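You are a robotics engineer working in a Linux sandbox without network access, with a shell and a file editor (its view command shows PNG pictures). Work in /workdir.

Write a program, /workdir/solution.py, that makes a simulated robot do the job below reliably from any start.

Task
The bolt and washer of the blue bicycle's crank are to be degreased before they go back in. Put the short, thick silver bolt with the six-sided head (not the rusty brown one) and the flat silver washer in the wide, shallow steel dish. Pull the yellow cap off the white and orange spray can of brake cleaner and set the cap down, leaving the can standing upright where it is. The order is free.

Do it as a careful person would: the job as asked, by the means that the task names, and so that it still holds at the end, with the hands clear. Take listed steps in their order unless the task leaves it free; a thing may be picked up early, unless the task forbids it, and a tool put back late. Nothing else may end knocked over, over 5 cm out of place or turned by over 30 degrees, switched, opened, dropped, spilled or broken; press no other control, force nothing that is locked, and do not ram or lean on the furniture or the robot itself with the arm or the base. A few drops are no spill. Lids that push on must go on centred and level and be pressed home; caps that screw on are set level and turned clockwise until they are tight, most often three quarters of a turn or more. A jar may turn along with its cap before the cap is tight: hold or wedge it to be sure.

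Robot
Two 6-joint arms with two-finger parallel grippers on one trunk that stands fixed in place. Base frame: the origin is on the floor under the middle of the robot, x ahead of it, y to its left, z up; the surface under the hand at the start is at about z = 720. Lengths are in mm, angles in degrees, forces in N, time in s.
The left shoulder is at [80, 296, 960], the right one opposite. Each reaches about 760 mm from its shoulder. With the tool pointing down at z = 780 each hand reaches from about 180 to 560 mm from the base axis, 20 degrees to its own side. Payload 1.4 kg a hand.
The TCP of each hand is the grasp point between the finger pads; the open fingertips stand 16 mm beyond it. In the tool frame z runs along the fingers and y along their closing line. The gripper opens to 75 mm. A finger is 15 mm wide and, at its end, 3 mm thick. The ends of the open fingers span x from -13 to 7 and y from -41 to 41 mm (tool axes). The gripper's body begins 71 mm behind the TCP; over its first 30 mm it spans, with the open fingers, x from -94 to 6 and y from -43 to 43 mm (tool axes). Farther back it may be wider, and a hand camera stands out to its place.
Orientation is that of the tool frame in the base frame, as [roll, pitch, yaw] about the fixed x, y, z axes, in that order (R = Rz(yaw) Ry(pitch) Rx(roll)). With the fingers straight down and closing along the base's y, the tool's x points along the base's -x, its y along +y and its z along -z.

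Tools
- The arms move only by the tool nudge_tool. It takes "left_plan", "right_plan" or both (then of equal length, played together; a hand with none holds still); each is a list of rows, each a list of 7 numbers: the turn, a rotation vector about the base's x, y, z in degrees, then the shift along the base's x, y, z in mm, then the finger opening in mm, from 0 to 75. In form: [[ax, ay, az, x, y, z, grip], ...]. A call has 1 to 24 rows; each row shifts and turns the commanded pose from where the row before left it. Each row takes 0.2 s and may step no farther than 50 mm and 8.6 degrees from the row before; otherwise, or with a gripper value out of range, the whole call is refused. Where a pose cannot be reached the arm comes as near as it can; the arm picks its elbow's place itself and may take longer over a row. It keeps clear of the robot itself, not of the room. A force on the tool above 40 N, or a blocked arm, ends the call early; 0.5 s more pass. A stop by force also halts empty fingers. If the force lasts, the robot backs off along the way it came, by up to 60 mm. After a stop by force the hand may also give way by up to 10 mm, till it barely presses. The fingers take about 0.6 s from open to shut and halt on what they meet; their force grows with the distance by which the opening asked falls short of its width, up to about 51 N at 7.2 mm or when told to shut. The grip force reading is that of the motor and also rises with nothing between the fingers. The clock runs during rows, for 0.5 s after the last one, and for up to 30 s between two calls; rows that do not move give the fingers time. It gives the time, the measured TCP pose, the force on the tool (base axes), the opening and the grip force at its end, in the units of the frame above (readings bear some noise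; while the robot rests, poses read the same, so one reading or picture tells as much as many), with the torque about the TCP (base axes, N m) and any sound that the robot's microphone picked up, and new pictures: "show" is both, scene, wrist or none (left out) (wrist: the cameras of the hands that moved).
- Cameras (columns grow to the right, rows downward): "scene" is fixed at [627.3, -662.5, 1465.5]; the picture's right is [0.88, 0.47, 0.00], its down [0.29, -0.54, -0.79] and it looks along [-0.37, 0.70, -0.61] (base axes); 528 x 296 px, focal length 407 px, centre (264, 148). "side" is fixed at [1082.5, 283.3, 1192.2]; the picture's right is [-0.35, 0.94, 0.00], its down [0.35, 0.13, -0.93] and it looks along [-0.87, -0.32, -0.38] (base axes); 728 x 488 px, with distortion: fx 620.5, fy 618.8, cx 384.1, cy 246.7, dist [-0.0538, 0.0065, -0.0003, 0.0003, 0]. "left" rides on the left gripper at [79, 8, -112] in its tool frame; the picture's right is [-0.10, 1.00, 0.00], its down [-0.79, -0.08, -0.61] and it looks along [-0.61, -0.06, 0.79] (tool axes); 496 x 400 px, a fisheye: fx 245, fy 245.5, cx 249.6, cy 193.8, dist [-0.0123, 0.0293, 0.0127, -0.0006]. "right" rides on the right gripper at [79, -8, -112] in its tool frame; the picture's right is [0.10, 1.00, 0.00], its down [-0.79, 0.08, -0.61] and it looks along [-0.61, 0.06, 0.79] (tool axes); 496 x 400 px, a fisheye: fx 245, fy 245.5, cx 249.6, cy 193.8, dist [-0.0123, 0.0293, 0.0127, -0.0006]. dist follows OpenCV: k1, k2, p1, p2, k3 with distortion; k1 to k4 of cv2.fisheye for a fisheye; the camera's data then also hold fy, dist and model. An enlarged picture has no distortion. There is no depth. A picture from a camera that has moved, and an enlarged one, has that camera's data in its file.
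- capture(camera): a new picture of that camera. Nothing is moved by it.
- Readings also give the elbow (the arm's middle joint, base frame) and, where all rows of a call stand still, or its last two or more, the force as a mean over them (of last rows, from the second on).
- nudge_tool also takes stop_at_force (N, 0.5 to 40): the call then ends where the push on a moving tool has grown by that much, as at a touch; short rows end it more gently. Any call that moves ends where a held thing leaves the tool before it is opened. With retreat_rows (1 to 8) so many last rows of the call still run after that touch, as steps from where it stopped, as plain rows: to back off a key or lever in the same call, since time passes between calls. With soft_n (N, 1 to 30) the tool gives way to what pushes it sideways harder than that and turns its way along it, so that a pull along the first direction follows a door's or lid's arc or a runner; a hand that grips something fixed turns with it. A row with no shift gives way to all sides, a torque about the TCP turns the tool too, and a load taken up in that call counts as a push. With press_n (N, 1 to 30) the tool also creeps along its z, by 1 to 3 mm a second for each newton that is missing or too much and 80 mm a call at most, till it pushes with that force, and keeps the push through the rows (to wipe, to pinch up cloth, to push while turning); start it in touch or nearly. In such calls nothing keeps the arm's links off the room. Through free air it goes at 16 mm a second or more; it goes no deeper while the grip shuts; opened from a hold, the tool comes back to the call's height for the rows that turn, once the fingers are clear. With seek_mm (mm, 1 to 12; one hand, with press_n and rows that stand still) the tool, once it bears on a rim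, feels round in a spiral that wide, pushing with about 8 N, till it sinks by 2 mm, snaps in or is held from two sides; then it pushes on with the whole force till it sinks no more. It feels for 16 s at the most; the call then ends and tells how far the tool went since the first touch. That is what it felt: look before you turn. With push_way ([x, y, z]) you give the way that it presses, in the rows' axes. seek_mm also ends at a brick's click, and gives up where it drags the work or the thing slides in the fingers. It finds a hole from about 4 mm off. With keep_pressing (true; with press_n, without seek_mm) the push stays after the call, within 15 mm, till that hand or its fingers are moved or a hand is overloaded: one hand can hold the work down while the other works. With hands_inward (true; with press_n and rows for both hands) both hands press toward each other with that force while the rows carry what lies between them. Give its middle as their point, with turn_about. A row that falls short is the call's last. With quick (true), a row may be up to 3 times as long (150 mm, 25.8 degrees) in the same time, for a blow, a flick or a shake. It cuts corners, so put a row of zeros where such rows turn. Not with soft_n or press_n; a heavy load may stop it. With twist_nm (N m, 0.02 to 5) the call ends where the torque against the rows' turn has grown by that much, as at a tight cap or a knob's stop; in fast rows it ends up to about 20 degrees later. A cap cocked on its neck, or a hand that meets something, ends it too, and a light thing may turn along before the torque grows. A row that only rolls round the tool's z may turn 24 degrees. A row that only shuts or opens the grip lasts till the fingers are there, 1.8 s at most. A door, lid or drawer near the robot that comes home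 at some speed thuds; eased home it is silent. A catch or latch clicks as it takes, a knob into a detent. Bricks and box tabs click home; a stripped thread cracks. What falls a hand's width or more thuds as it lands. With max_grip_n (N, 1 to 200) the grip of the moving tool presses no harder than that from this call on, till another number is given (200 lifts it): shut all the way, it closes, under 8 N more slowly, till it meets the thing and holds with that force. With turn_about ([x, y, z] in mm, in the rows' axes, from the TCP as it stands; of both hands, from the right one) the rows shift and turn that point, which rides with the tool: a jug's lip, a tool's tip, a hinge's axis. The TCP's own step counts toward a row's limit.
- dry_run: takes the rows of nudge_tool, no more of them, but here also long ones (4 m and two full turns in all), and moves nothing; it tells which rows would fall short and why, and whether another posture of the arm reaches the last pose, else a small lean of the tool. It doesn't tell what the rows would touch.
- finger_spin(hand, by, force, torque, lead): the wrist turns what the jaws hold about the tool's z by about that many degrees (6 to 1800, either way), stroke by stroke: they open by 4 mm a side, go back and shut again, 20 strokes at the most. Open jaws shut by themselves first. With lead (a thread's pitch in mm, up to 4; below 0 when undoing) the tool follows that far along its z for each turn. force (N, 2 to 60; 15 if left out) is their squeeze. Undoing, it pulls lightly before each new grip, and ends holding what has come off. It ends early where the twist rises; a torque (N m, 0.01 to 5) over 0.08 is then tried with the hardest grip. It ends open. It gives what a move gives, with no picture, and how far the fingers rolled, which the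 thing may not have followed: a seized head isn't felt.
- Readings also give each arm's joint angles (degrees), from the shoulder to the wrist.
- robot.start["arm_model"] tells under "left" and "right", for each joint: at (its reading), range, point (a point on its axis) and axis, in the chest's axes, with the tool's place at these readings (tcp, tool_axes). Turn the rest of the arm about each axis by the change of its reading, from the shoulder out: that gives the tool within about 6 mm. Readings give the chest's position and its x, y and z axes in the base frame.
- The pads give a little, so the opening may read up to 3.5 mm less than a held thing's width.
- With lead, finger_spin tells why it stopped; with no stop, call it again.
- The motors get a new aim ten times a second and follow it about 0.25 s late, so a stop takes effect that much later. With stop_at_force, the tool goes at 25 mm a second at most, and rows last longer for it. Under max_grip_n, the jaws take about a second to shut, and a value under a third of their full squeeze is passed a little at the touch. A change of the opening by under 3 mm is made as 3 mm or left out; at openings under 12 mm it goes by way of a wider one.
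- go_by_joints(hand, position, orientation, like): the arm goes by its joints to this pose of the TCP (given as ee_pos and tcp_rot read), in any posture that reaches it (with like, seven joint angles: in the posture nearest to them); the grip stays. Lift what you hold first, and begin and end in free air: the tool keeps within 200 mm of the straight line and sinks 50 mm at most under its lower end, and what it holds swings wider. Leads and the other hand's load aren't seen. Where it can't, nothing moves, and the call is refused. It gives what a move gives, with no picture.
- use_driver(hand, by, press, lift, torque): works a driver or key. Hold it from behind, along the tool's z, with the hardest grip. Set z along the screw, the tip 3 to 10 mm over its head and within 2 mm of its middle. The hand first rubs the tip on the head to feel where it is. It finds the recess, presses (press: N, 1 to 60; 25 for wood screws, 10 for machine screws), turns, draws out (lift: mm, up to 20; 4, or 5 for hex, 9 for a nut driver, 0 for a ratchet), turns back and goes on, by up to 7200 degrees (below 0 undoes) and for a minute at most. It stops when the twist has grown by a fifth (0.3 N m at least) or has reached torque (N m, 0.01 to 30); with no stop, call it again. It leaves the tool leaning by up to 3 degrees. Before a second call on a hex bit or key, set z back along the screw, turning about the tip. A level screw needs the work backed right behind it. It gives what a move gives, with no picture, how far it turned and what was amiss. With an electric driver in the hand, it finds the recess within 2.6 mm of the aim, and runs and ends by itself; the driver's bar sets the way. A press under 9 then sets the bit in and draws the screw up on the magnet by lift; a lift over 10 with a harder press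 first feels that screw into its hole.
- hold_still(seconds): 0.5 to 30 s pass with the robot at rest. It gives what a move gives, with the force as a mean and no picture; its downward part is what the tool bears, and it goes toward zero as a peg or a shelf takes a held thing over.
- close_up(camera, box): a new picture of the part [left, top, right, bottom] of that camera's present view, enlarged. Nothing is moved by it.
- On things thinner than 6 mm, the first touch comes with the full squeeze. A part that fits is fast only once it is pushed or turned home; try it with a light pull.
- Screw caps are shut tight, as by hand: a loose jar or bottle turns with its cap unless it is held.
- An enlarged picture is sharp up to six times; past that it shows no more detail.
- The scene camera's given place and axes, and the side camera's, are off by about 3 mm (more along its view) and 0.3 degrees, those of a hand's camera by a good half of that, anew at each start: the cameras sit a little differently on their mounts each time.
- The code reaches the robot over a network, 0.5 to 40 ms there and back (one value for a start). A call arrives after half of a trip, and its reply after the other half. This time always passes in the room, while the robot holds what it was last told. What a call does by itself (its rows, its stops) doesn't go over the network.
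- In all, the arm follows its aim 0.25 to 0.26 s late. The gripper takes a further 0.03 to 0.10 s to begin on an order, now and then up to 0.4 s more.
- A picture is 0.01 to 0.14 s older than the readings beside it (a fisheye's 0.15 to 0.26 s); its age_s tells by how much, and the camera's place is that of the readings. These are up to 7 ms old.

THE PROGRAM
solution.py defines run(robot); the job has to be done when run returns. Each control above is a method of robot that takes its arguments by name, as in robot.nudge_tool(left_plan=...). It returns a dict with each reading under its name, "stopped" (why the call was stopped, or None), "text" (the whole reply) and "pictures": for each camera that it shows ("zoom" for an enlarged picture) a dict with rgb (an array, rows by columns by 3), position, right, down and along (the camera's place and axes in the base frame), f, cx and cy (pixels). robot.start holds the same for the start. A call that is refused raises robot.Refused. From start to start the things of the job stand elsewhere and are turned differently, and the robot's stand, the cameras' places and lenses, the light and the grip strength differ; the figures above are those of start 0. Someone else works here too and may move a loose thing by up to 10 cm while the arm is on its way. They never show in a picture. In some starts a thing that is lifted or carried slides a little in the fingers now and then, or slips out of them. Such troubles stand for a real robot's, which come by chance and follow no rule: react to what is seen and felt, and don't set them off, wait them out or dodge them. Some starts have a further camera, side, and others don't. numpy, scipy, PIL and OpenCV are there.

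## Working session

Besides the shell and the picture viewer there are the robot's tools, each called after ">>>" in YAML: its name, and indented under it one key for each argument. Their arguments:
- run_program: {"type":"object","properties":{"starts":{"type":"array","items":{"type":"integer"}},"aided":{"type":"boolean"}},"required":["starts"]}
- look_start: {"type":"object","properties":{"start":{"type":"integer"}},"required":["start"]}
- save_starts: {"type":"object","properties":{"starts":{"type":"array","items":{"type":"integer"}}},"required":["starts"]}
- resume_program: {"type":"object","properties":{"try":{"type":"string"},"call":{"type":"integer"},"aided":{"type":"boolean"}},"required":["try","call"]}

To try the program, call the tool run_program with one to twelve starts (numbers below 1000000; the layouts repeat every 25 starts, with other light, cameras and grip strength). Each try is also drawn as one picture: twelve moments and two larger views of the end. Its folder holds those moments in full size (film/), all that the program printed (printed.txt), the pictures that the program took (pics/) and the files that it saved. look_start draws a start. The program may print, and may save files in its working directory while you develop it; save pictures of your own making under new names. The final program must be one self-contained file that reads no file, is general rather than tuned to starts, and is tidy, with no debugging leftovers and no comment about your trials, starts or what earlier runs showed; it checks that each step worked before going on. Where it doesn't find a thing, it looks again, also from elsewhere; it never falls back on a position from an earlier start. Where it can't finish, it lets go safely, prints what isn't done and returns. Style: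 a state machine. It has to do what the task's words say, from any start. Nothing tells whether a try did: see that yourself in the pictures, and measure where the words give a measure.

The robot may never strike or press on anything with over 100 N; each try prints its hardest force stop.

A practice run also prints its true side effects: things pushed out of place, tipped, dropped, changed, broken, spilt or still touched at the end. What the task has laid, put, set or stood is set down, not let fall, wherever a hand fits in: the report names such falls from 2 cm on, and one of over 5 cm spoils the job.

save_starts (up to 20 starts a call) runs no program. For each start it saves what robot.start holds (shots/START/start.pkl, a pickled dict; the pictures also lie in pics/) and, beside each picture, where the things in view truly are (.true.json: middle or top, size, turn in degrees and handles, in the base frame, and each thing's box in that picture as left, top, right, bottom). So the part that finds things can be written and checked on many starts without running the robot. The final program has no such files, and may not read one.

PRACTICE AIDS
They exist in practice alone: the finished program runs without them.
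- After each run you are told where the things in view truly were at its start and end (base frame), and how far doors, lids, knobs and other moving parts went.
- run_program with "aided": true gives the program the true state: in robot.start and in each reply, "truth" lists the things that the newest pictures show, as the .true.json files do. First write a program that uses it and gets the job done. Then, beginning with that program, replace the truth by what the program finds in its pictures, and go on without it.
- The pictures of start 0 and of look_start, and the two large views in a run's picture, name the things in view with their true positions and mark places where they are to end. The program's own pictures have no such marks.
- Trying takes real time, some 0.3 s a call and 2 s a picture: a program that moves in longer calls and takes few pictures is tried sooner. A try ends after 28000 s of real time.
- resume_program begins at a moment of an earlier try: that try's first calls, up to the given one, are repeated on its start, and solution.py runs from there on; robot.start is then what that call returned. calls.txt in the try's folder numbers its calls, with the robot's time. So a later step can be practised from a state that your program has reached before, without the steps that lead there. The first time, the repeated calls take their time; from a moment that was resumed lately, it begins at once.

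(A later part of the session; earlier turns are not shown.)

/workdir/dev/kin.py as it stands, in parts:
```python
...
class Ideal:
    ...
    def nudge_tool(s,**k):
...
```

View /tmp/v.png

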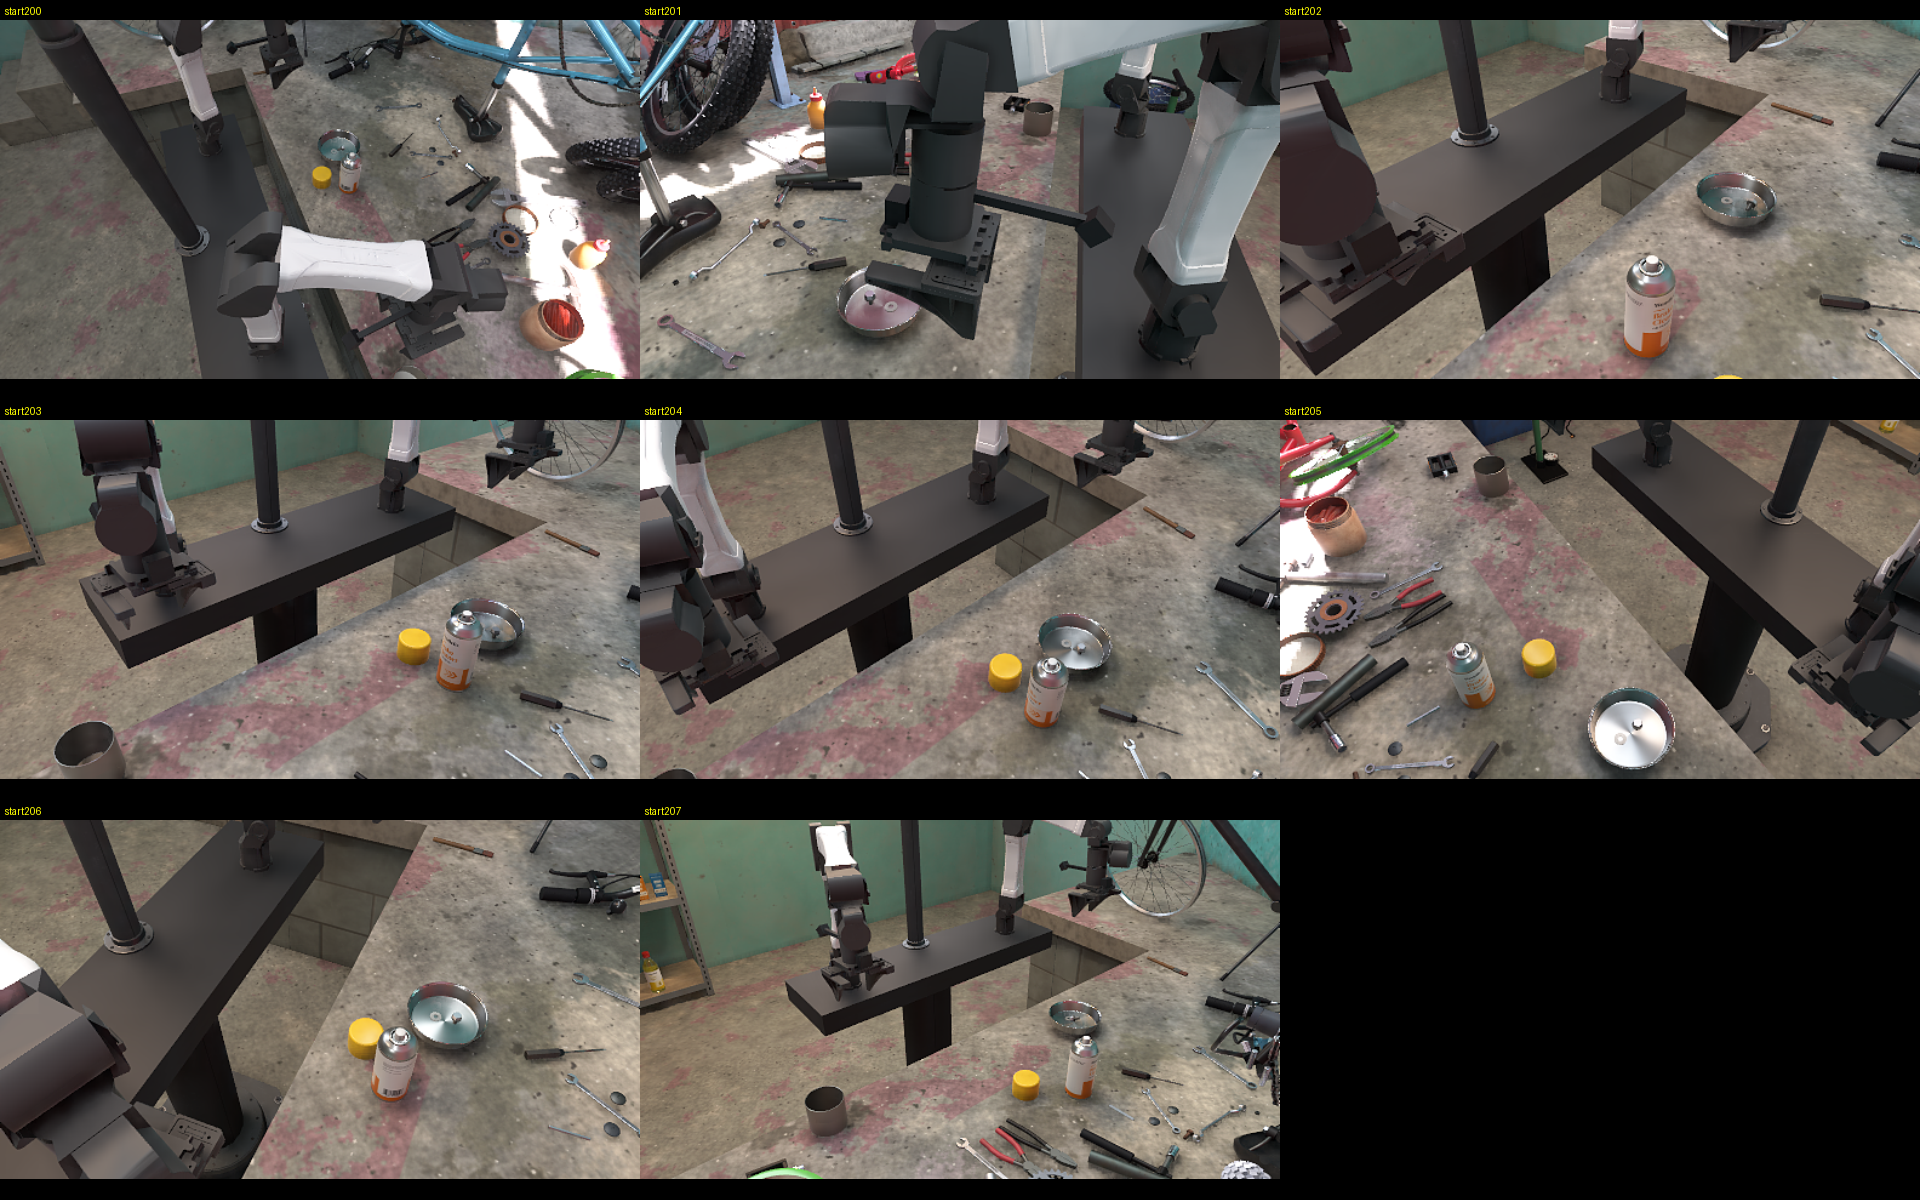

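>>> run_program:
  starts: [208,209,210,211,212,213,214,215]

```text
start 208: the program ran to its end; ended at 316 s after 306 calls; force stops 0; side effects: none; picture: runs/048_start208/film.png
truly, at the start (base frame, mm): crank bolt middle [581.0, -46.0, 732.0], turned 147.0 degrees; parts dish middle [529.0, 179.0, 741.0], turned 96.0 degrees; 22 mm washer middle [404.0, 141.0, 721.0], turned -25.0 degrees; brake cleaner can middle [451.0, -9.0, 801.0], turned 36.0 degrees; lid middle [451.0, -9.0, 873.0], turned 36.0 degrees
truly, at the end (base frame, mm): crank bolt middle [520.0, 168.0, 744.0], turned -129.0 degrees; parts dish middle [529.0, 179.0, 741.0], turned 96.0 degrees; 22 mm washer middle [544.0, 178.0, 735.0], turned -15.0 degrees; brake cleaner can middle [451.0, -10.0, 801.0], turned 37.0 degrees; open tin middle [380.0, -490.0, 757.0], turned -90.0 degrees; pedal middle [463.0, -641.0, 730.0], turned -10.0 degrees; lid middle [463.0, -136.0, 743.0], turned -40.0 degrees; pedal platform middle [460.0, -654.0, 730.0], turned to 0.0 degrees (shut 0.0, open 360.0)
truly, parts that move: pliers handle turns from 0 (shut) to 28 (open) degrees: 0 at the start, 0 to 0 on the way, 0 at the end; pliers handle turns from 0 (shut) to 28 (open) degrees: 0 at the start, 0 to 0 on the way, 0 at the end; pedal platform turns from 0 (shut) to 360 (open) degrees: 0 at the start, 0 to 0 on the way, 0 at the end; pliers handle turns from 0 (shut) to 28 (open) degrees: 0 at the start, 0 to 0 on the way, 0 at the end

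start 209: the program ran to its end; ended at 337 s after 338 calls; force stops 0; side effects: none; picture: runs/048_start209/film.png
truly, at the start (base frame, mm): crank bolt middle [362.0, -147.0, 732.0], turned -168.0 degrees; parts dish middle [405.0, 339.0, 741.0], turned -62.0 degrees; 22 mm washer middle [241.0, 158.0, 721.0], turned -88.0 degrees; brake cleaner can middle [419.0, -14.0, 801.0], turned -137.0 degrees; open tin middle [280.0, -490.0, 757.0], turned -90.0 degrees; lid middle [419.0, -14.0, 873.0], turned -137.0 degrees; pedal middle [363.0, -641.0, 730.0], turned -10.0 degrees; pedal platform middle [360.0, -654.0, 730.0], turned to 0.0 degrees (shut 0.0, open 360.0); screwdriver middle [658.0, 211.0, 728.0], turned -152.0 degrees; 13 mm spanner middle [591.0, -290.0, 723.0], turned -177.0 degrees
truly, at the end (base frame, mm): crank bolt middle [421.0, 333.0, 746.0], turned -104.0 degrees; parts dish middle [405.0, 339.0, 741.0], turned -62.0 degrees; 22 mm washer middle [382.0, 332.0, 735.0], turned 6.0 degrees; brake cleaner can middle [419.0, -14.0, 801.0], turned -137.0 degrees; open tin middle [280.0, -490.0, 757.0], turned -90.0 degrees; pedal middle [363.0, -641.0, 730.0], turned -10.0 degrees; pedal platform middle [360.0, -654.0, 730.0], turned to 0.0 degrees (shut 0.0, open 360.0); 13 mm spanner middle [591.0, -290.0, 723.0], turned -177.0 degrees; lid middle [325.0, -54.0, 743.0], turned 176.0 degrees; red pliers middle [623.0, -242.0, 726.0], turned 2.0 degrees
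truly, parts that move: pedal platform turns from 0 (shut) to 360 (open) degrees: 0 at the start, 0 to 0 on the way, 0 at the end; pliers handle turns from 0 (shut) to 28 (open) degrees: 0 at the start, 0 to 0 on the way, 0 at the end; pliers handle turns from 0 (shut) to 28 (open) degrees: 0 at the start, 0 to 0 on the way, 0 at the end; twist shifter turns from 0 (shut) to 100 (open) degrees: 0 at the start, 0 to 0 on the way, 0 at the end; pliers handle turns from 0 (shut) to 28 (open) degrees: 0 at the start, 0 to 0 on the way, 0 at the end

start 210: the program ran to its end; ended at 425 s after 378 calls; force stops 0; side effects: none; picture: runs/048_start210/film.png
truly, at the start (base frame, mm): crank bolt middle [560.0, -112.0, 732.0], turned 152.0 degrees; parts dish middle [512.0, 266.0, 741.0], turned -111.0 degrees; 22 mm washer middle [435.0, 70.0, 721.0], turned -154.0 degrees; brake cleaner can middle [479.0, -102.0, 801.0], turned 86.0 degrees; open tin middle [330.0, -490.0, 757.0], turned -90.0 degrees; lid middle [479.0, -102.0, 873.0], turned 86.0 degrees; pedal middle [413.0, -641.0, 730.0], turned -10.0 degrees; pedal platform middle [410.0, -654.0, 730.0], turned to 0.0 degrees (shut 0.0, open 360.0)
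truly, at the end (base frame, mm): crank bolt middle [531.0, 264.0, 746.0], turned -139.0 degrees; parts dish middle [512.0, 266.0, 741.0], turned -111.0 degrees; 22 mm washer middle [498.0, 265.0, 735.0], turned -124.0 degrees; brake cleaner can middle [478.0, -103.0, 801.0], turned 85.0 degrees; open tin middle [330.0, -490.0, 757.0], turned -90.0 degrees; lid middle [425.0, -197.0, 743.0], turned 13.0 degrees; pedal middle [413.0, -641.0, 730.0], turned -10.0 degrees; pedal platform middle [410.0, -654.0, 730.0], turned to 0.0 degrees (shut 0.0, open 360.0); 13 mm spanner middle [641.0, -290.0, 723.0], turned -177.0 degrees
truly, parts that move: pedal platform turns from 0 (shut) to 360 (open) degrees: 0 at the start, 0 to 0 on the way, 0 at the end; pliers handle turns from 0 (shut) to 28 (open) degrees: 0 at the start, 0 to 0 on the way, 0 at the end; pliers handle turns from 0 (shut) to 28 (open) degrees: 0 at the start, 0 to 0 on the way, 0 at the end; pliers handle turns from 0 (shut) to 28 (open) degrees: 0 at the start, 0 to 0 on the way, 0 at the end

start 211: the program ran to its end; ended at 332 s after 322 calls; force stops 0; side effects: none; picture: runs/048_start211/film.png
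truly, at the start (base frame, mm): crank bolt middle [421.0, -242.0, 732.0], turned -158.0 degrees; parts dish middle [526.0, 300.0, 741.0], turned 74.0 degrees; 22 mm washer middle [470.0, 162.0, 721.0], turned 14.0 degrees; brake cleaner can middle [557.0, -55.0, 801.0], turned -164.0 degrees; lid middle [557.0, -55.0, 873.0], turned -164.0 degrees; open tin middle [330.0, -490.0, 757.0], turned -90.0 degrees
truly, at the end (base frame, mm): crank bolt middle [559.0, 300.0, 746.0], turned -104.0 degrees; parts dish middle [526.0, 300.0, 741.0], turned 74.0 degrees; 22 mm washer middle [514.0, 301.0, 735.0], turned 60.0 degrees; brake cleaner can middle [557.0, -55.0, 801.0], turned -164.0 degrees; open tin middle [330.0, -490.0, 757.0], turned -90.0 degrees; pedal middle [413.0, -641.0, 730.0], turned -10.0 degrees; pedal platform middle [410.0, -654.0, 730.0], turned to 0.0 degrees (shut 0.0, open 360.0); lid middle [491.0, -119.0, 743.0], turned 146.0 degrees; 13 mm spanner middle [641.0, -290.0, 723.0], turned -177.0 degrees
truly, parts that move: pedal platform turns from 0 (shut) to 360 (open) degrees: 0 at the start, 0 to 0 on the way, 0 at the end; pliers handle turns from 0 (shut) to 28 (open) degrees: 0 at the start, 0 to 0 on the way, 0 at the end; pliers handle turns from 0 (shut) to 28 (open) degrees: 0 at the start, 0 to 0 on the way, 0 at the end; pliers handle turns from 0 (shut) to 28 (open) degrees: 0 at the start, 0 to 0 on the way, 0 at the end

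start 212: the program ran to its end; ended at 334 s after 312 calls; force stops 0; side effects: none; picture: runs/048_start212/film.png
truly, at the start (base frame, mm): crank bolt middle [536.0, -292.0, 732.0], turned -145.0 degrees; parts dish middle [440.0, 258.0, 741.0], turned 148.0 degrees; 22 mm washer middle [396.0, 20.0, 721.0], turned 57.0 degrees; brake cleaner can middle [614.0, 28.0, 801.0], turned -120.0 degrees; open tin middle [330.0, -540.0, 757.0], turned -90.0 degrees; lid middle [614.0, 28.0, 873.0], turned -120.0 degrees; pedal middle [413.0, -691.0, 730.0], turned -10.0 degrees; pedal platform middle [410.0, -704.0, 730.0], turned to 0.0 degrees (shut 0.0, open 360.0)
truly, at the end (base frame, mm): crank bolt middle [445.0, 252.0, 745.0], turned -19.0 degrees; parts dish middle [440.0, 258.0, 741.0], turned 148.0 degrees; 22 mm washer middle [419.0, 258.0, 735.0], turned 114.0 degrees; brake cleaner can middle [615.0, 28.0, 801.0], turned -120.0 degrees; open tin middle [330.0, -540.0, 757.0], turned -90.0 degrees; pedal middle [413.0, -691.0, 730.0], turned -10.0 degrees; pedal platform middle [410.0, -704.0, 730.0], turned to 0.0 degrees (shut 0.0, open 360.0); 13 mm spanner middle [641.0, -340.0, 723.0], turned -177.0 degrees; lid middle [535.0, 118.0, 743.0], turned -56.0 degrees; grease brush middle [388.0, 748.0, 726.0], turned -6.0 degrees
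truly, parts that move: pedal platform turns from 0 (shut) to 360 (open) degrees: 0 at the start, 0 to 0 on the way, 0 at the end; pliers handle turns from 0 (shut) to 28 (open) degrees: 0 at the start, 0 to 0 on the way, 0 at the end; pliers handle turns from 0 (shut) to 28 (open) degrees: 0 at the start, 0 to 0 on the way, 0 at the end; pliers handle turns from 0 (shut) to 28 (open) degrees: 0 at the start, 0 to 0 on the way, 0 at the end

start 213: the program ran to its end; ended at 680 s after 742 calls; force stops 0; side effects: none; picture: runs/048_start213/film.png
truly, at the start (base frame, mm): crank bolt middle [483.0, -62.0, 732.0], turned 60.0 degrees; parts dish middle [430.0, 242.0, 741.0], turned -174.0 degrees; 22 mm washer middle [437.0, 67.0, 721.0], turned 108.0 degrees; brake cleaner can middle [592.0, -17.0, 801.0], turned 79.0 degrees; open tin middle [330.0, -490.0, 757.0], turned -90.0 degrees; pedal middle [413.0, -641.0, 730.0], turned -10.0 degrees; pedal platform middle [410.0, -654.0, 730.0], turned to 0.0 degrees (shut 0.0, open 360.0); lid middle [592.0, -17.0, 873.0], turned 79.0 degrees; screwdriver middle [708.0, 211.0, 728.0], turned -152.0 degrees
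truly, at the end (base frame, mm): crank bolt middle [568.0, -65.0, 728.0], turned -124.0 degrees; parts dish middle [430.0, 242.0, 741.0], turned -174.0 degrees; 22 mm washer middle [417.0, 239.0, 735.0], turned 109.0 degrees; brake cleaner can middle [593.0, -17.0, 801.0], turned 80.0 degrees; open tin middle [330.0, -490.0, 757.0], turned -90.0 degrees; pedal middle [413.0, -641.0, 730.0], turned -10.0 degrees; pedal platform middle [410.0, -654.0, 730.0], turned to 0.0 degrees (shut 0.0, open 360.0); lid middle [521.0, -119.0, 743.0], turned 26.0 degrees; 13 mm spanner middle [641.0, -290.0, 723.0], turned -177.0 degrees
truly, parts that move: pedal platform turns from 0 (shut) to 360 (open) degrees: 0 at the start, 0 to 0 on the way, 0 at the end; pliers handle turns from 0 (shut) to 28 (open) degrees: 0 at the start, 0 to 0 on the way, 0 at the end; pliers handle turns from 0 (shut) to 28 (open) degrees: 0 at the start, 0 to 0 on the way, 0 at the end; pliers handle turns from 0 (shut) to 28 (open) degrees: 0 at the start, 0 to 0 on the way, 0 at the end
approach: the bolt is not where it was
pinch: the fingers missed the bolt
plan_pick: no hand can get at the bolt
plan_pick: no hand can get at the bolt
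plan_pick: no hand can get at the bolt
plan_pick: no hand can get at the bolt
plan_pick: no hand can get at the bolt
Not done: the bolt is not set down in the dish

start 214: the program ran to its end; ended at 328 s after 319 calls; force stops 0; side effects: none; picture: runs/048_start214/film.png
truly, at the start (base frame, mm): crank bolt middle [406.0, -145.0, 732.0], turned 89.0 degrees; parts dish middle [333.0, 293.0, 741.0], turned -57.0 degrees; 22 mm washer middle [298.0, 117.0, 721.0], turned 121.0 degrees; brake cleaner can middle [487.0, -12.0, 801.0], turned 77.0 degrees; open tin middle [280.0, -490.0, 757.0], turned -90.0 degrees; lid middle [487.0, -12.0, 873.0], turned 77.0 degrees; pedal middle [363.0, -641.0, 730.0], turned -10.0 degrees; pedal platform middle [360.0, -654.0, 730.0], turned to 0.0 degrees (shut 0.0, open 360.0); screwdriver middle [658.0, 210.0, 728.0], turned -152.0 degrees; 13 mm spanner middle [591.0, -290.0, 723.0], turned -177.0 degrees
truly, at the end (base frame, mm): crank bolt middle [348.0, 293.0, 746.0], turned 123.0 degrees; parts dish middle [333.0, 293.0, 741.0], turned -57.0 degrees; 22 mm washer middle [312.0, 294.0, 735.0], turned 169.0 degrees; brake cleaner can middle [487.0, -13.0, 801.0], turned 77.0 degrees; open tin middle [280.0, -490.0, 757.0], turned -90.0 degrees; pedal middle [363.0, -641.0, 730.0], turned -10.0 degrees; pedal platform middle [360.0, -654.0, 730.0], turned to 0.0 degrees (shut 0.0, open 360.0); 13 mm spanner middle [591.0, -290.0, 723.0], turned -177.0 degrees; lid middle [406.0, -63.0, 743.0], turned 12.0 degrees; red pliers middle [623.0, -242.0, 726.0], turned 2.0 degrees
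truly, parts that move: pedal platform turns from 0 (shut) to 360 (open) degrees: 0 at the start, 0 to 0 on the way, 0 at the end; pliers handle turns from 0 (shut) to 28 (open) degrees: 0 at the start, 0 to 0 on the way, 0 at the end; pliers handle turns from 0 (shut) to 28 (open) degrees: 0 at the start, 0 to 0 on the way, 0 at the end; pliers handle turns from 0 (shut) to 28 (open) degrees: 0 at the start, 0 to 0 on the way, 0 at the end; sliding jaw slides from 0 (shut) to 30 (open) mm: 24 at the start, 24 to 24 on the way, 24 at the end

start 215: the program ran to its end; ended at 340 s after 323 calls; force stops 0; side effects: none; picture: runs/048_start215/film.png
truly, at the start (base frame, mm): crank bolt middle [433.0, -260.0, 732.0], turned -180.0 degrees; parts dish middle [426.0, 252.0, 741.0], turned -117.0 degrees; 22 mm washer middle [282.0, 104.0, 721.0], turned -33.0 degrees; brake cleaner can middle [502.0, -123.0, 801.0], turned -11.0 degrees; lid middle [502.0, -123.0, 873.0], turned -11.0 degrees; pliers handle middle [627.0, -264.0, 725.0], turned to 0.0 degrees (shut 0.0, open 28.0); black pliers middle [625.0, -275.0, 725.0], turned 10.0 degrees; screwdriver middle [658.0, 110.0, 728.0], turned -152.0 degrees
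truly, at the end (base frame, mm): crank bolt middle [434.0, 238.0, 745.0], turned 108.0 degrees; parts dish middle [426.0, 252.0, 741.0], turned -117.0 degrees; 22 mm washer middle [409.0, 252.0, 735.0], turned -8.0 degrees; brake cleaner can middle [502.0, -123.0, 801.0], turned -10.0 degrees; open tin middle [280.0, -590.0, 757.0], turned -90.0 degrees; lid middle [409.0, -158.0, 743.0], turned -74.0 degrees; 13 mm spanner middle [591.0, -390.0, 723.0], turned -177.0 degrees; grease brush middle [338.0, 698.0, 726.0], turned -6.0 degrees; red pliers middle [622.0, -342.0, 726.0], turned 2.0 degrees; pedal middle [363.0, -741.0, 730.0], turned -10.0 degrees; pliers handle middle [618.0, -320.0, 726.0], turned to 0.0 degrees (shut 0.0, open 28.0); pedal platform middle [360.0, -754.0, 730.0], turned to 0.0 degrees (shut 0.0, open 360.0); black pliers middle [625.0, -275.0, 725.0], turned 10.0 degrees; pliers handle middle [627.0, -264.0, 725.0], turned to 0.0 degrees (shut 0.0, open 28.0)
truly, parts that move: pliers handle turns from 0 (shut) to 28 (open) degrees: 0 at the start, 0 to 0 on the way, 0 at the end; pliers handle turns from 0 (shut) to 28 (open) degrees: 0 at the start, 0 to 0 on the way, 0 at the end; pliers handle turns from 0 (shut) to 28 (open) degrees: 0 at the start, 0 to 0 on the way, 0 at the end; pedal platform turns from 0 (shut) to 360 (open) degrees: 0 at the start, 0 to 0 on the way, 0 at the end; twist shifter turns from 0 (shut) to 100 (open) degrees: 0 at the start, 0 to 0 on the way, 0 at the end; bell lever turns from 0 (shut) to 35 (open) degrees: -0 at the start, -0 to -0 on the way, -0 at the end; rear brake lever turns from 0 (shut) to 20 (open) degrees: -0 at the start, -0 to -0 on the way, -0 at the end
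```

```bash
cd /workdir; cat runs/047_start200/printed.txt; sed -n 1,5p runs/047_start200/calls.txt; ls runs/047_start200/film
```

```text
approach: the bolt is not where it was
1 0.1 s close_up
2 0.1 s close_up
3 0.1 s close_up
4 0.1 s close_up
5 0.2 s close_up
00_0s.png
01_35s.png
02_101s.png
03_130s.png
04_159s.png
05_212s.png
06_251s.png
07_276s.png
08_318s.png
09_373s.png
10_392s.png
11_413s.png
```

View /workdir/runs/048_start213/film.png

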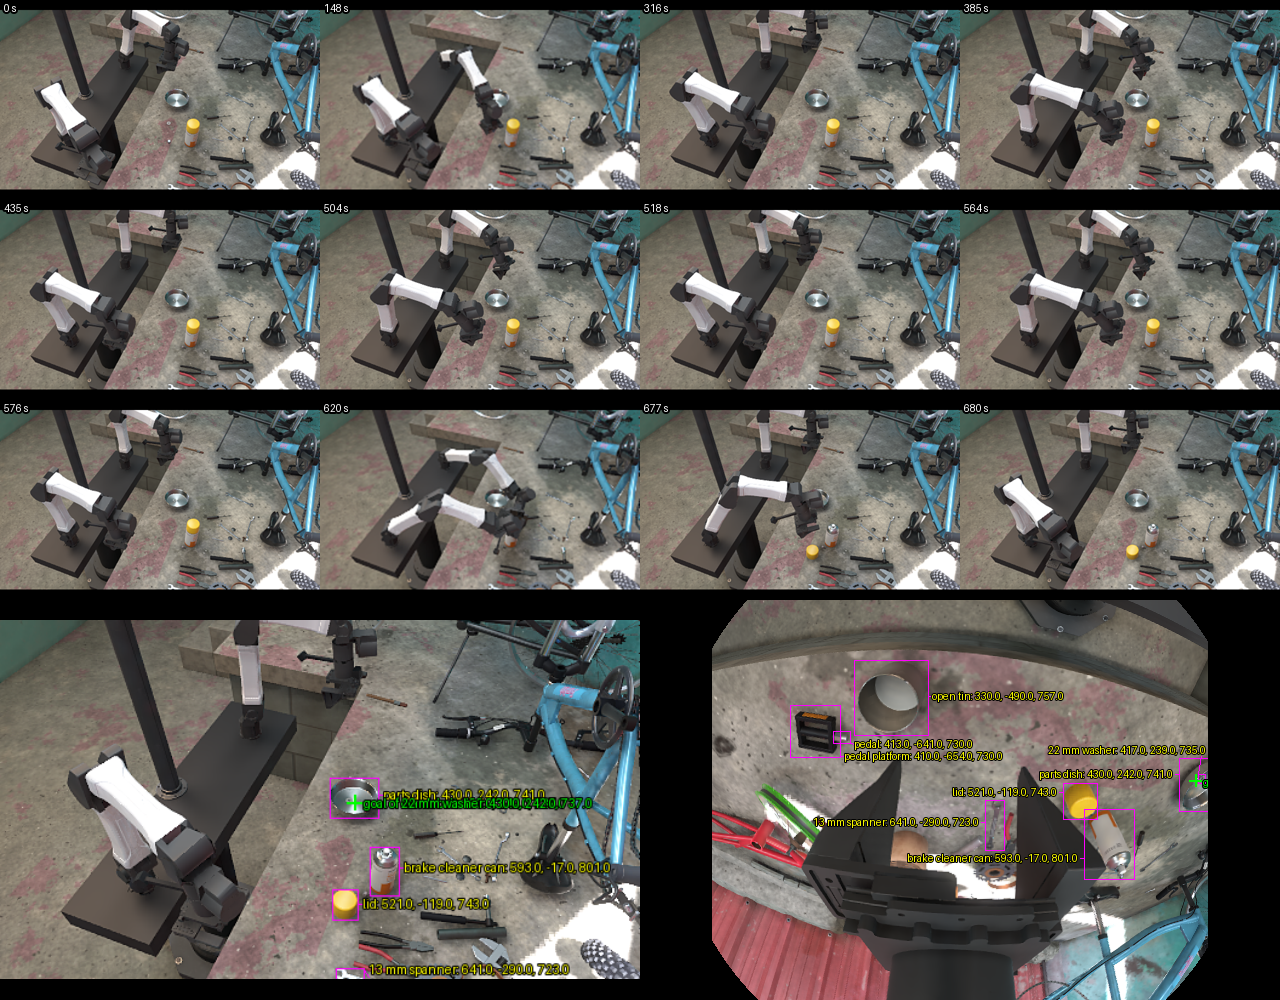

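```bash
cd /workdir; awk '{print}' runs/048_start213/calls.txt | awk '$4!="close_up"' | sed -n '60,260p' | tr '\n' ';' | cut -c1-6000; ls runs/048_start213/pics | grep -v json | grep -v zoom | tr '\n' ' ' | cut -c1-4000
```

```text
112 93.8 s nudge_tool;113 94.7 s nudge_tool;114 95.8 s nudge_tool;115 95.8 s capture;116 97.5 s nudge_tool;117 99.5 s nudge_tool;118 99.5 s capture;119 100.0 s capture;120 102.7 s nudge_tool;121 102.7 s capture;122 103.2 s capture;123 105.3 s nudge_tool;124 105.3 s capture;125 105.8 s capture;126 107.1 s nudge_tool;127 108.2 s nudge_tool;128 109.3 s nudge_tool;129 110.5 s nudge_tool;130 111.6 s nudge_tool;131 112.5 s nudge_tool;132 113.4 s nudge_tool;133 114.4 s nudge_tool;134 115.3 s nudge_tool;135 116.2 s nudge_tool;136 117.2 s nudge_tool;137 118.1 s nudge_tool;138 119.0 s nudge_tool;139 120.1 s nudge_tool;140 121.5 s nudge_tool;141 123.6 s nudge_tool;142 123.6 s capture;143 124.1 s capture;147 126.5 s nudge_tool;148 128.2 s nudge_tool;149 128.2 s capture;150 128.8 s capture;151 130.7 s nudge_tool;152 130.7 s capture;153 131.2 s capture;154 132.9 s nudge_tool;155 132.9 s capture;156 133.6 s capture;157 135.5 s nudge_tool;158 135.5 s capture;159 136.0 s capture;160 136.2 s capture;161 136.7 s capture;163 139.8 s nudge_tool;164 139.9 s capture;165 140.3 s capture;167 144.1 s nudge_tool;168 145.1 s nudge_tool;169 146.2 s nudge_tool;170 148.3 s nudge_tool;171 148.3 s capture;172 148.8 s capture;173 150.7 s nudge_tool;174 150.7 s capture;175 151.2 s capture;176 153.1 s nudge_tool;177 153.2 s capture;178 153.7 s capture;179 157.2 s nudge_tool;180 157.3 s capture;181 157.8 s capture;182 160.9 s nudge_tool;183 160.9 s capture;184 161.5 s capture;190 164.9 s nudge_tool;191 165.0 s capture;192 165.6 s capture;197 168.0 s nudge_tool;198 168.0 s capture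;199 168.7 s capture;208 171.2 s nudge_tool;209 171.2 s capture;210 171.9 s capture;217 174.7 s nudge_tool;218 174.7 s capture;219 175.4 s capture;226 178.2 s nudge_tool;227 178.2 s capture;228 178.9 s capture;235 179.6 s capture;236 211.4 s nudge_tool;237 212.7 s nudge_tool;238 217.6 s nudge_tool;239 217.7 s capture;240 218.0 s capture;241 220.2 s nudge_tool;242 220.2 s capture;243 220.5 s capture;245 223.9 s nudge_tool;246 224.0 s capture;247 224.3 s capture;249 227.8 s nudge_tool;250 229.0 s nudge_tool;251 229.9 s nudge_tool;252 230.8 s nudge_tool;253 231.8 s nudge_tool;254 232.7 s nudge_tool;255 232.7 s capture;256 233.0 s capture;258 236.2 s nudge_tool;259 237.2 s nudge_tool;260 238.1 s nudge_tool;261 239.0 s nudge_tool;262 240.5 s nudge_tool;263 241.9 s nudge_tool;264 242.8 s nudge_tool;265 243.9 s nudge_tool;266 245.2 s nudge_tool;267 247.4 s nudge_tool;268 247.4 s capture;269 247.8 s capture;270 249.6 s nudge_tool;271 249.7 s capture;272 250.1 s capture;273 252.0 s nudge_tool;274 252.0 s capture;275 252.6 s capture;276 254.4 s nudge_tool;277 254.4 s capture;278 255.0 s capture;279 257.3 s nudge_tool;280 257.3 s capture;281 257.8 s capture;282 260.9 s nudge_tool;283 260.9 s capture;284 261.6 s capture;290 265.0 s nudge_tool;291 265.0 s capture;292 265.6 s capture;297 268.0 s nudge_tool;298 268.0 s capture;299 268.7 s capture;307 271.4 s nudge_tool;308 271.5 s capture;309 272.1 s capture;318 274.9 s nudge_tool;319 274.9 s capture;320 275.5 s capture;327 278.3 s nudge_tool;328 278.4 s capture;329 279.0 s capture;335 279.7 s capture;336 311.0 s nudge_tool;337 312.0 s nudge_tool;338 312.9 s nudge_tool;339 312.9 s capture;340 313.5 s capture;341 315.4 s nudge_tool;342 315.4 s capture;343 316.0 s capture;344 317.9 s nudge_tool;345 320.8 s nudge_tool;346 320.8 s capture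;347 321.4 s capture;352 324.8 s nudge_tool;353 324.8 s capture;354 325.4 s capture;359 327.8 s nudge_tool;360 327.8 s capture;361 328.5 s capture;372 331.1 s nudge_tool;373 331.1 s capture;374 331.7 s capture;384 334.6 s nudge_tool;385 334.6 s capture;386 335.2 s capture;393 338.0 s nudge_tool;394 338.0 s capture;395 338.6 s capture;403 339.3 s capture;404 370.6 s nudge_tool;405 371.5 s nudge_tool;406 372.5 s nudge_tool;407 372.5 s capture;408 373.1 s capture;409 375.0 s nudge_tool;410 375.0 s capture;411 375.6 s capture;412 377.5 s nudge_tool;413 380.5 s nudge_tool;414 380.5 s capture;415 381.1 s capture;421 384.5 s nudge_tool;422 384.5 s capture;423 385.1 s capture;429 387.5 s nudge_tool;430 387.6 s capture;431 388.2 s capture;438 390.7 s nudge_tool;439 390.8 s capture;440 391.4 s capture;447 394.2 s nudge_tool;448 394.2 s capture;449 394.8 s capture;456 397.6 s nudge_tool;457 397.6 s capture;458 398.2 s capture;
000_left.png 000_right.png 000_scene.png 000_side.png 008_left.png 009_right.png 012_left.png 015_right.png 019_left.png 023_right.png 026_left.png 030_right.png 033_left.png 034_scene.png 040_right.png 041_scene.png 048_left.png 049_scene.png 061_right.png 062_scene.png 072_left.png 073_scene.png 081_right.png 082_scene.png 088_scene.png 093_left.png 094_scene.png 096_left.png 097_scene.png 100_left.png 101_scene.png 110_left.png 111_scene.png 122_left.png 126_left.png 127_scene.png 129_left.png 130_scene.png 132_left.png 133_scene.png 152_left.png 153_scene.png 159_left.png 160_scene.png 162_left.png 163_scene.png 165_left.png 166_scene.png 168_left.png 169_scene.png 170_left.png 171_scene.png 174_left.png 175_scene.png 182_left.png 183_scene.png 185_left.png 186_scene.png 188_left.png 189_scene.png 191_right.png 192_scene.png 194_left.png 195_scene.png 202_right.png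 203_scene.png 209_left.png 210_scene.png 220_right.png 221_scene.png 229_left.png 230_scene.png 238_right.png 239_scene.png 246_scene.png 251_right.png 252_scene.png 254_right.png 255_scene.png 258_right.png 259_scene.png 267_right.png 268_scene.png 281_right.png 282_scene.png 284_right.png 285_scene.png 287_right.png 288_scene.png 290_right.png 291_scene.png 293_left.png 294_scene.png 296_left.png 297_scene.png 304_right.png 305_scene.png 311_left.png 312_scene.png 321_right.png 322_scene.png 332_left.png 333_scene.png 341_right.png 342_scene.png 348_scene.png 353_left.png 354_scene.png 356_right.png 357_scene.png 360_left.png 361_scene.png 367_right.png 368_scene.png 374_left.png 375_scene.png 387_right.png 388_scene.png 399_left.png 400_scene.png 408_right.png 409_scene.png 417_scene.png 422_left.png 423_scene.png 425_right.png 426_scene.png 429_left.png 430_scene.png 437_right.png 438_scene.png 445_left.png 446_scene.png 454_right.png 455_scene.png 463_left.png 464_scene.png 472_right.png 473_scene.png 479_scene.png 484_left.png 485_scene.png 487_right.png 488_scene.png 491_left.png 492_scene.png 498_right.png 499_scene.png 505_left.png 506_scene.png 518_right.png 519_scene.png 527_left.png 528_scene.png 535_right.png 536_scene.png 543_scene.png 548_left.png 549_scene.png 551_right.png 552_scene.png 555_left.png 556_scene.png 564_right.png 565_scene.png 571_left.png 572_scene.png 580_right.png 581_scene.png 589_left.png 590_scene.png 597_right.png 598_scene.png 604_scene.png 609_left.png 610_scene.png 612_right.png 613_scene.png 616_left.png 617_scene.png 624_right.png 625_scene.png 631_left.png 632_scene.png 640_right.png 641_scene.png 652_left.png 653_scene.png 661_right.png 662_scene.png 668_scene.png 671_left.png 672_scene.png 675_right.png 676_scene.png 678_left.png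 686_left.png 697_right.png 704_right.png 728_left.png 729_scene.png 731_left.png 732_scene.png 734_right.png 735_scene.png 737_right.png 738_scene.png 740_right.png 741_scene.png 758_right.png 759_scene.png 760_scene.png 
```

```bash
cd /workdir; cat > dev/sheet.py <<'E'
import sys,glob
from PIL import Image,ImageDraw
d=sys.argv[1]; fs=sys.argv[2:]
ims=[]
for f in fs:
    im=Image.open(glob.glob(f'{d}/pics/{f}*.png')[0]).convert('RGB')
    im=im.resize((620,int(im.height*620/im.width)),Image.LANCZOS)
    ImageDraw.Draw(im).text((5,5),f,fill=(255,255,0)); ims.append(im)
h=max(i.height for i in ims)
out=Image.new('RGB',(1860,h*((len(ims)+2)//3)))
for i,im in enumerate(ims): out.paste(im,(620*(i%3),h*(i//3)))
out.save('/tmp/v.png')
E
ls runs/048_start213/pics | awk -F_ '$1>=160 && $1<=290' | grep png | grep zoom | tr '\n' ' '; python3 dev/sheet.py runs/048_start213 168_ 254_ 256_ 258_ 260_ 267_ 269_ 281_ 284_
```

```text
172_zoom.png 176_zoom.png 196_zoom.png 197_zoom.png 198_zoom.png 199_zoom.png 200_zoom.png 204_zoom.png 205_zoom.png 206_zoom.png 207_zoom.png 211_zoom.png 212_zoom.png 213_zoom.png 214_zoom.png 215_zoom.png 216_zoom.png 217_zoom.png 218_zoom.png 222_zoom.png 223_zoom.png 224_zoom.png 225_zoom.png 226_zoom.png 227_zoom.png 231_zoom.png 232_zoom.png 233_zoom.png 234_zoom.png 235_zoom.png 236_zoom.png 240_zoom.png 241_zoom.png 242_zoom.png 243_zoom.png 244_zoom.png 245_zoom.png 256_zoom.png 260_zoom.png 269_zoom.png 
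```

View /tmp/v.png

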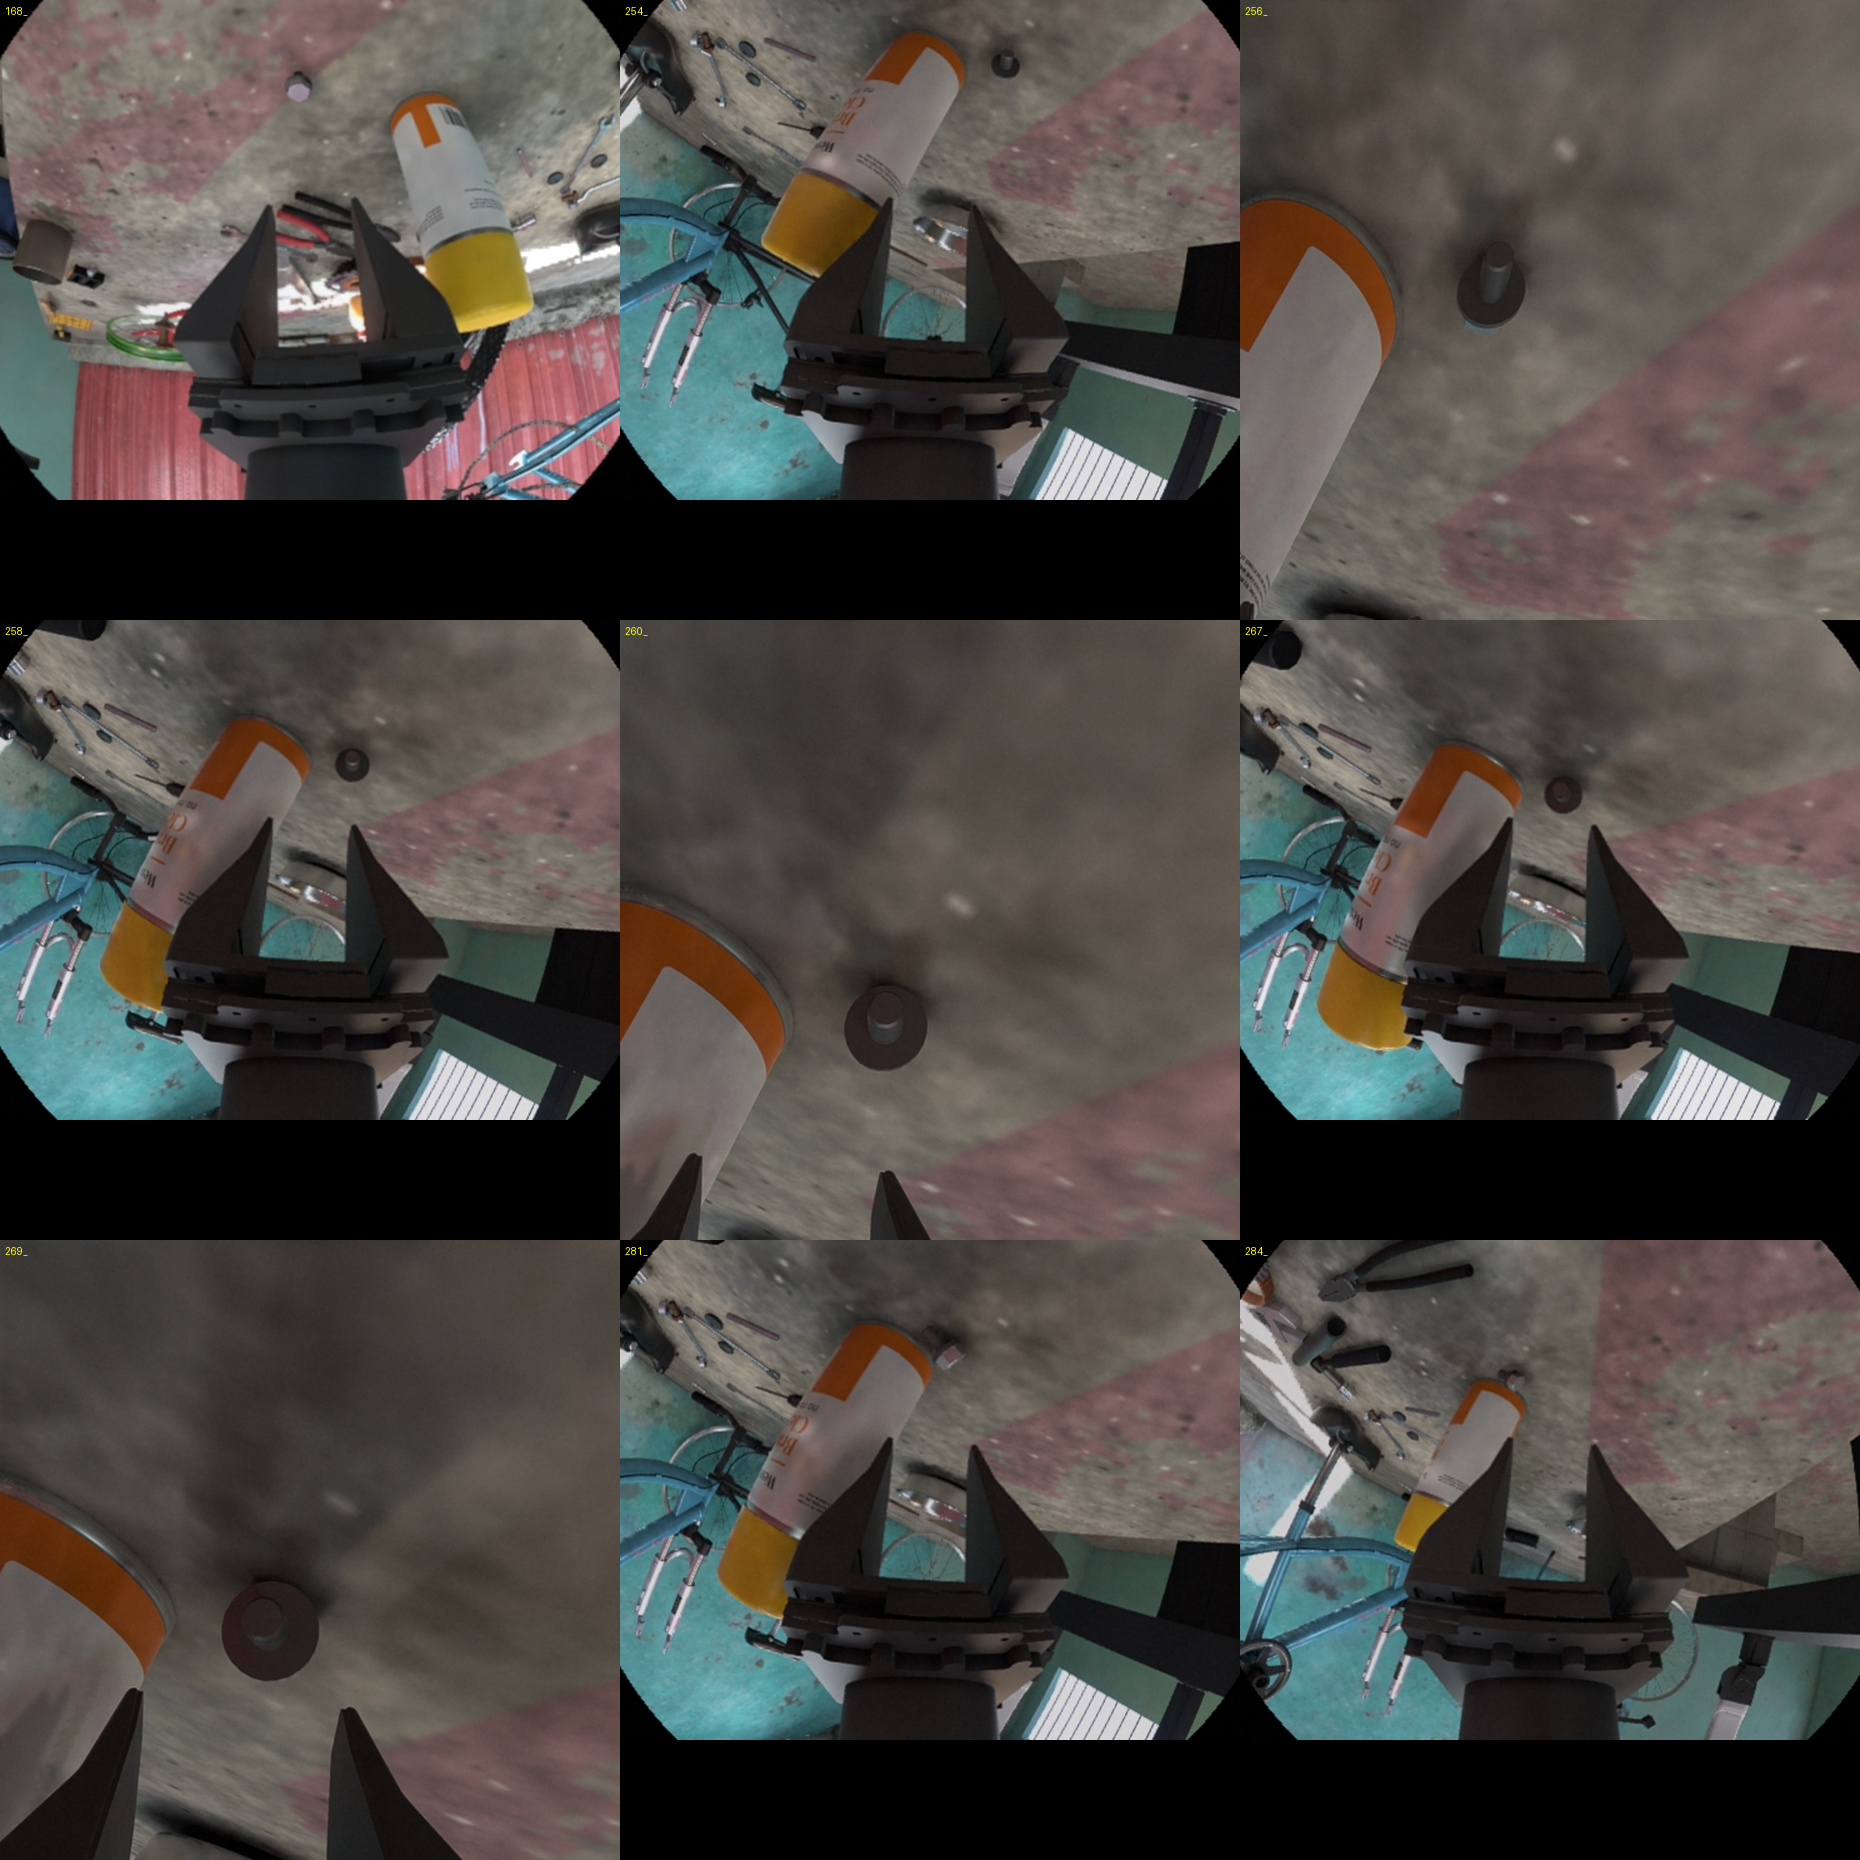

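```bash
cd /workdir; cp solution.py dev/final_v1.py; cp -r parts dev/parts_v1; cat > solution.py <<'E'
def run(robot):
    s = robot.start
    def show(s): print({k: s[k] for k in s if k.startswith("right") and "joint" not in k})
    show(s)
    robot.capture(camera="right")
    robot.close_up(camera="right", box=[190, 100, 310, 220])
    for g in (30, 24, 18, 12, 0):
        show(robot.nudge_tool(right_plan=[[0, 0, 0, 0, 0, 0, g]] * 2))
        robot.close_up(camera="right", box=[190, 100, 310, 220])
E
grep -E "STATE|sight bolt|seek bolt|TROUBLE|option" runs/043_start113/trace.txt | cut -c1-200 | sed -n 14,44p
```

```text
[144 128] STATE choose
[144 128] STATE plan_pick
[144 128] option left 327.27 [476.61 -54.4  745.75 -40.39  25.     0.  ]
[144 128] option right 302.70 [475.58 -59.7  745.61  30.04  30.     0.  ]
[144 128] STATE approach
[158 140] sight bolt <[480.5 -58.9 735.5] fit 0.65> [ 0.55 -1.7   0.  ] 1
[162 145] sight bolt <[493.6 -39.  729.1][-0.29  0.88  0.37] fit 0.13> [13.15 19.9  -6.4 ] 1
[162 145] TROUBLE the bolt is not where it was
[162 145] STATE recover
[179 163] STATE survey
[234 186] seek bolt <[ 523.1 -104.5  729.5][ 0.66 -0.73  0.19] fit 0.68> 17 True
[234 186] STATE choose
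[234 186] STATE plan_pick
[234 186] option left 315.18 [519.22 -99.64 738.93 -51.14  40.     0.  ]
[234 186] option right 283.37 [ 517.97 -103.32  741.01  -47.1    25.     10.  ]
[234 186] STATE approach
[242 226] sight bolt <[ 521.9 -104.4  729.5][ 0.66 -0.73  0.19] fit 0.62> [-1.25  0.1   0.  ] 1
[246 231] sight bolt <[ 525.1 -107.4  729.5][ 0.73 -0.66  0.19] fit 0.64> [ 3.25 -3.05  0.  ] 1
[246 231] STATE descend
[257 242] sight bolt <[ 522.5 -104.6  729.5][ 0.67 -0.74  0.  ] fit 0.69> [-2.6  2.8  0. ] 1
[262 250] STATE pinch
[264 253] STATE carry
[278 264] STATE set_down
[293 282] STATE check_part
[297 282] sight bolt <[446.5 242.9 742.1][ 0.93 -0.    0.37] fit 0.53> [1.   0.1  1.68] 2
[297 282] STATE choose
[297 282] STATE plan_cap
[297 282] option left 286.49 [587.12  -2.01 822.   -88.    79.     0.  ] [585.07 -22.77 892.63  76.    60.     0.  ]
[297 282] option right 284.20 [585.59 -23.83 822.    80.    79.     0.  ] [586.41  -2.63 890.58 -84.    70.     0.  ]
[297 282] STATE approach_can
[307 316] STATE hold_can
```

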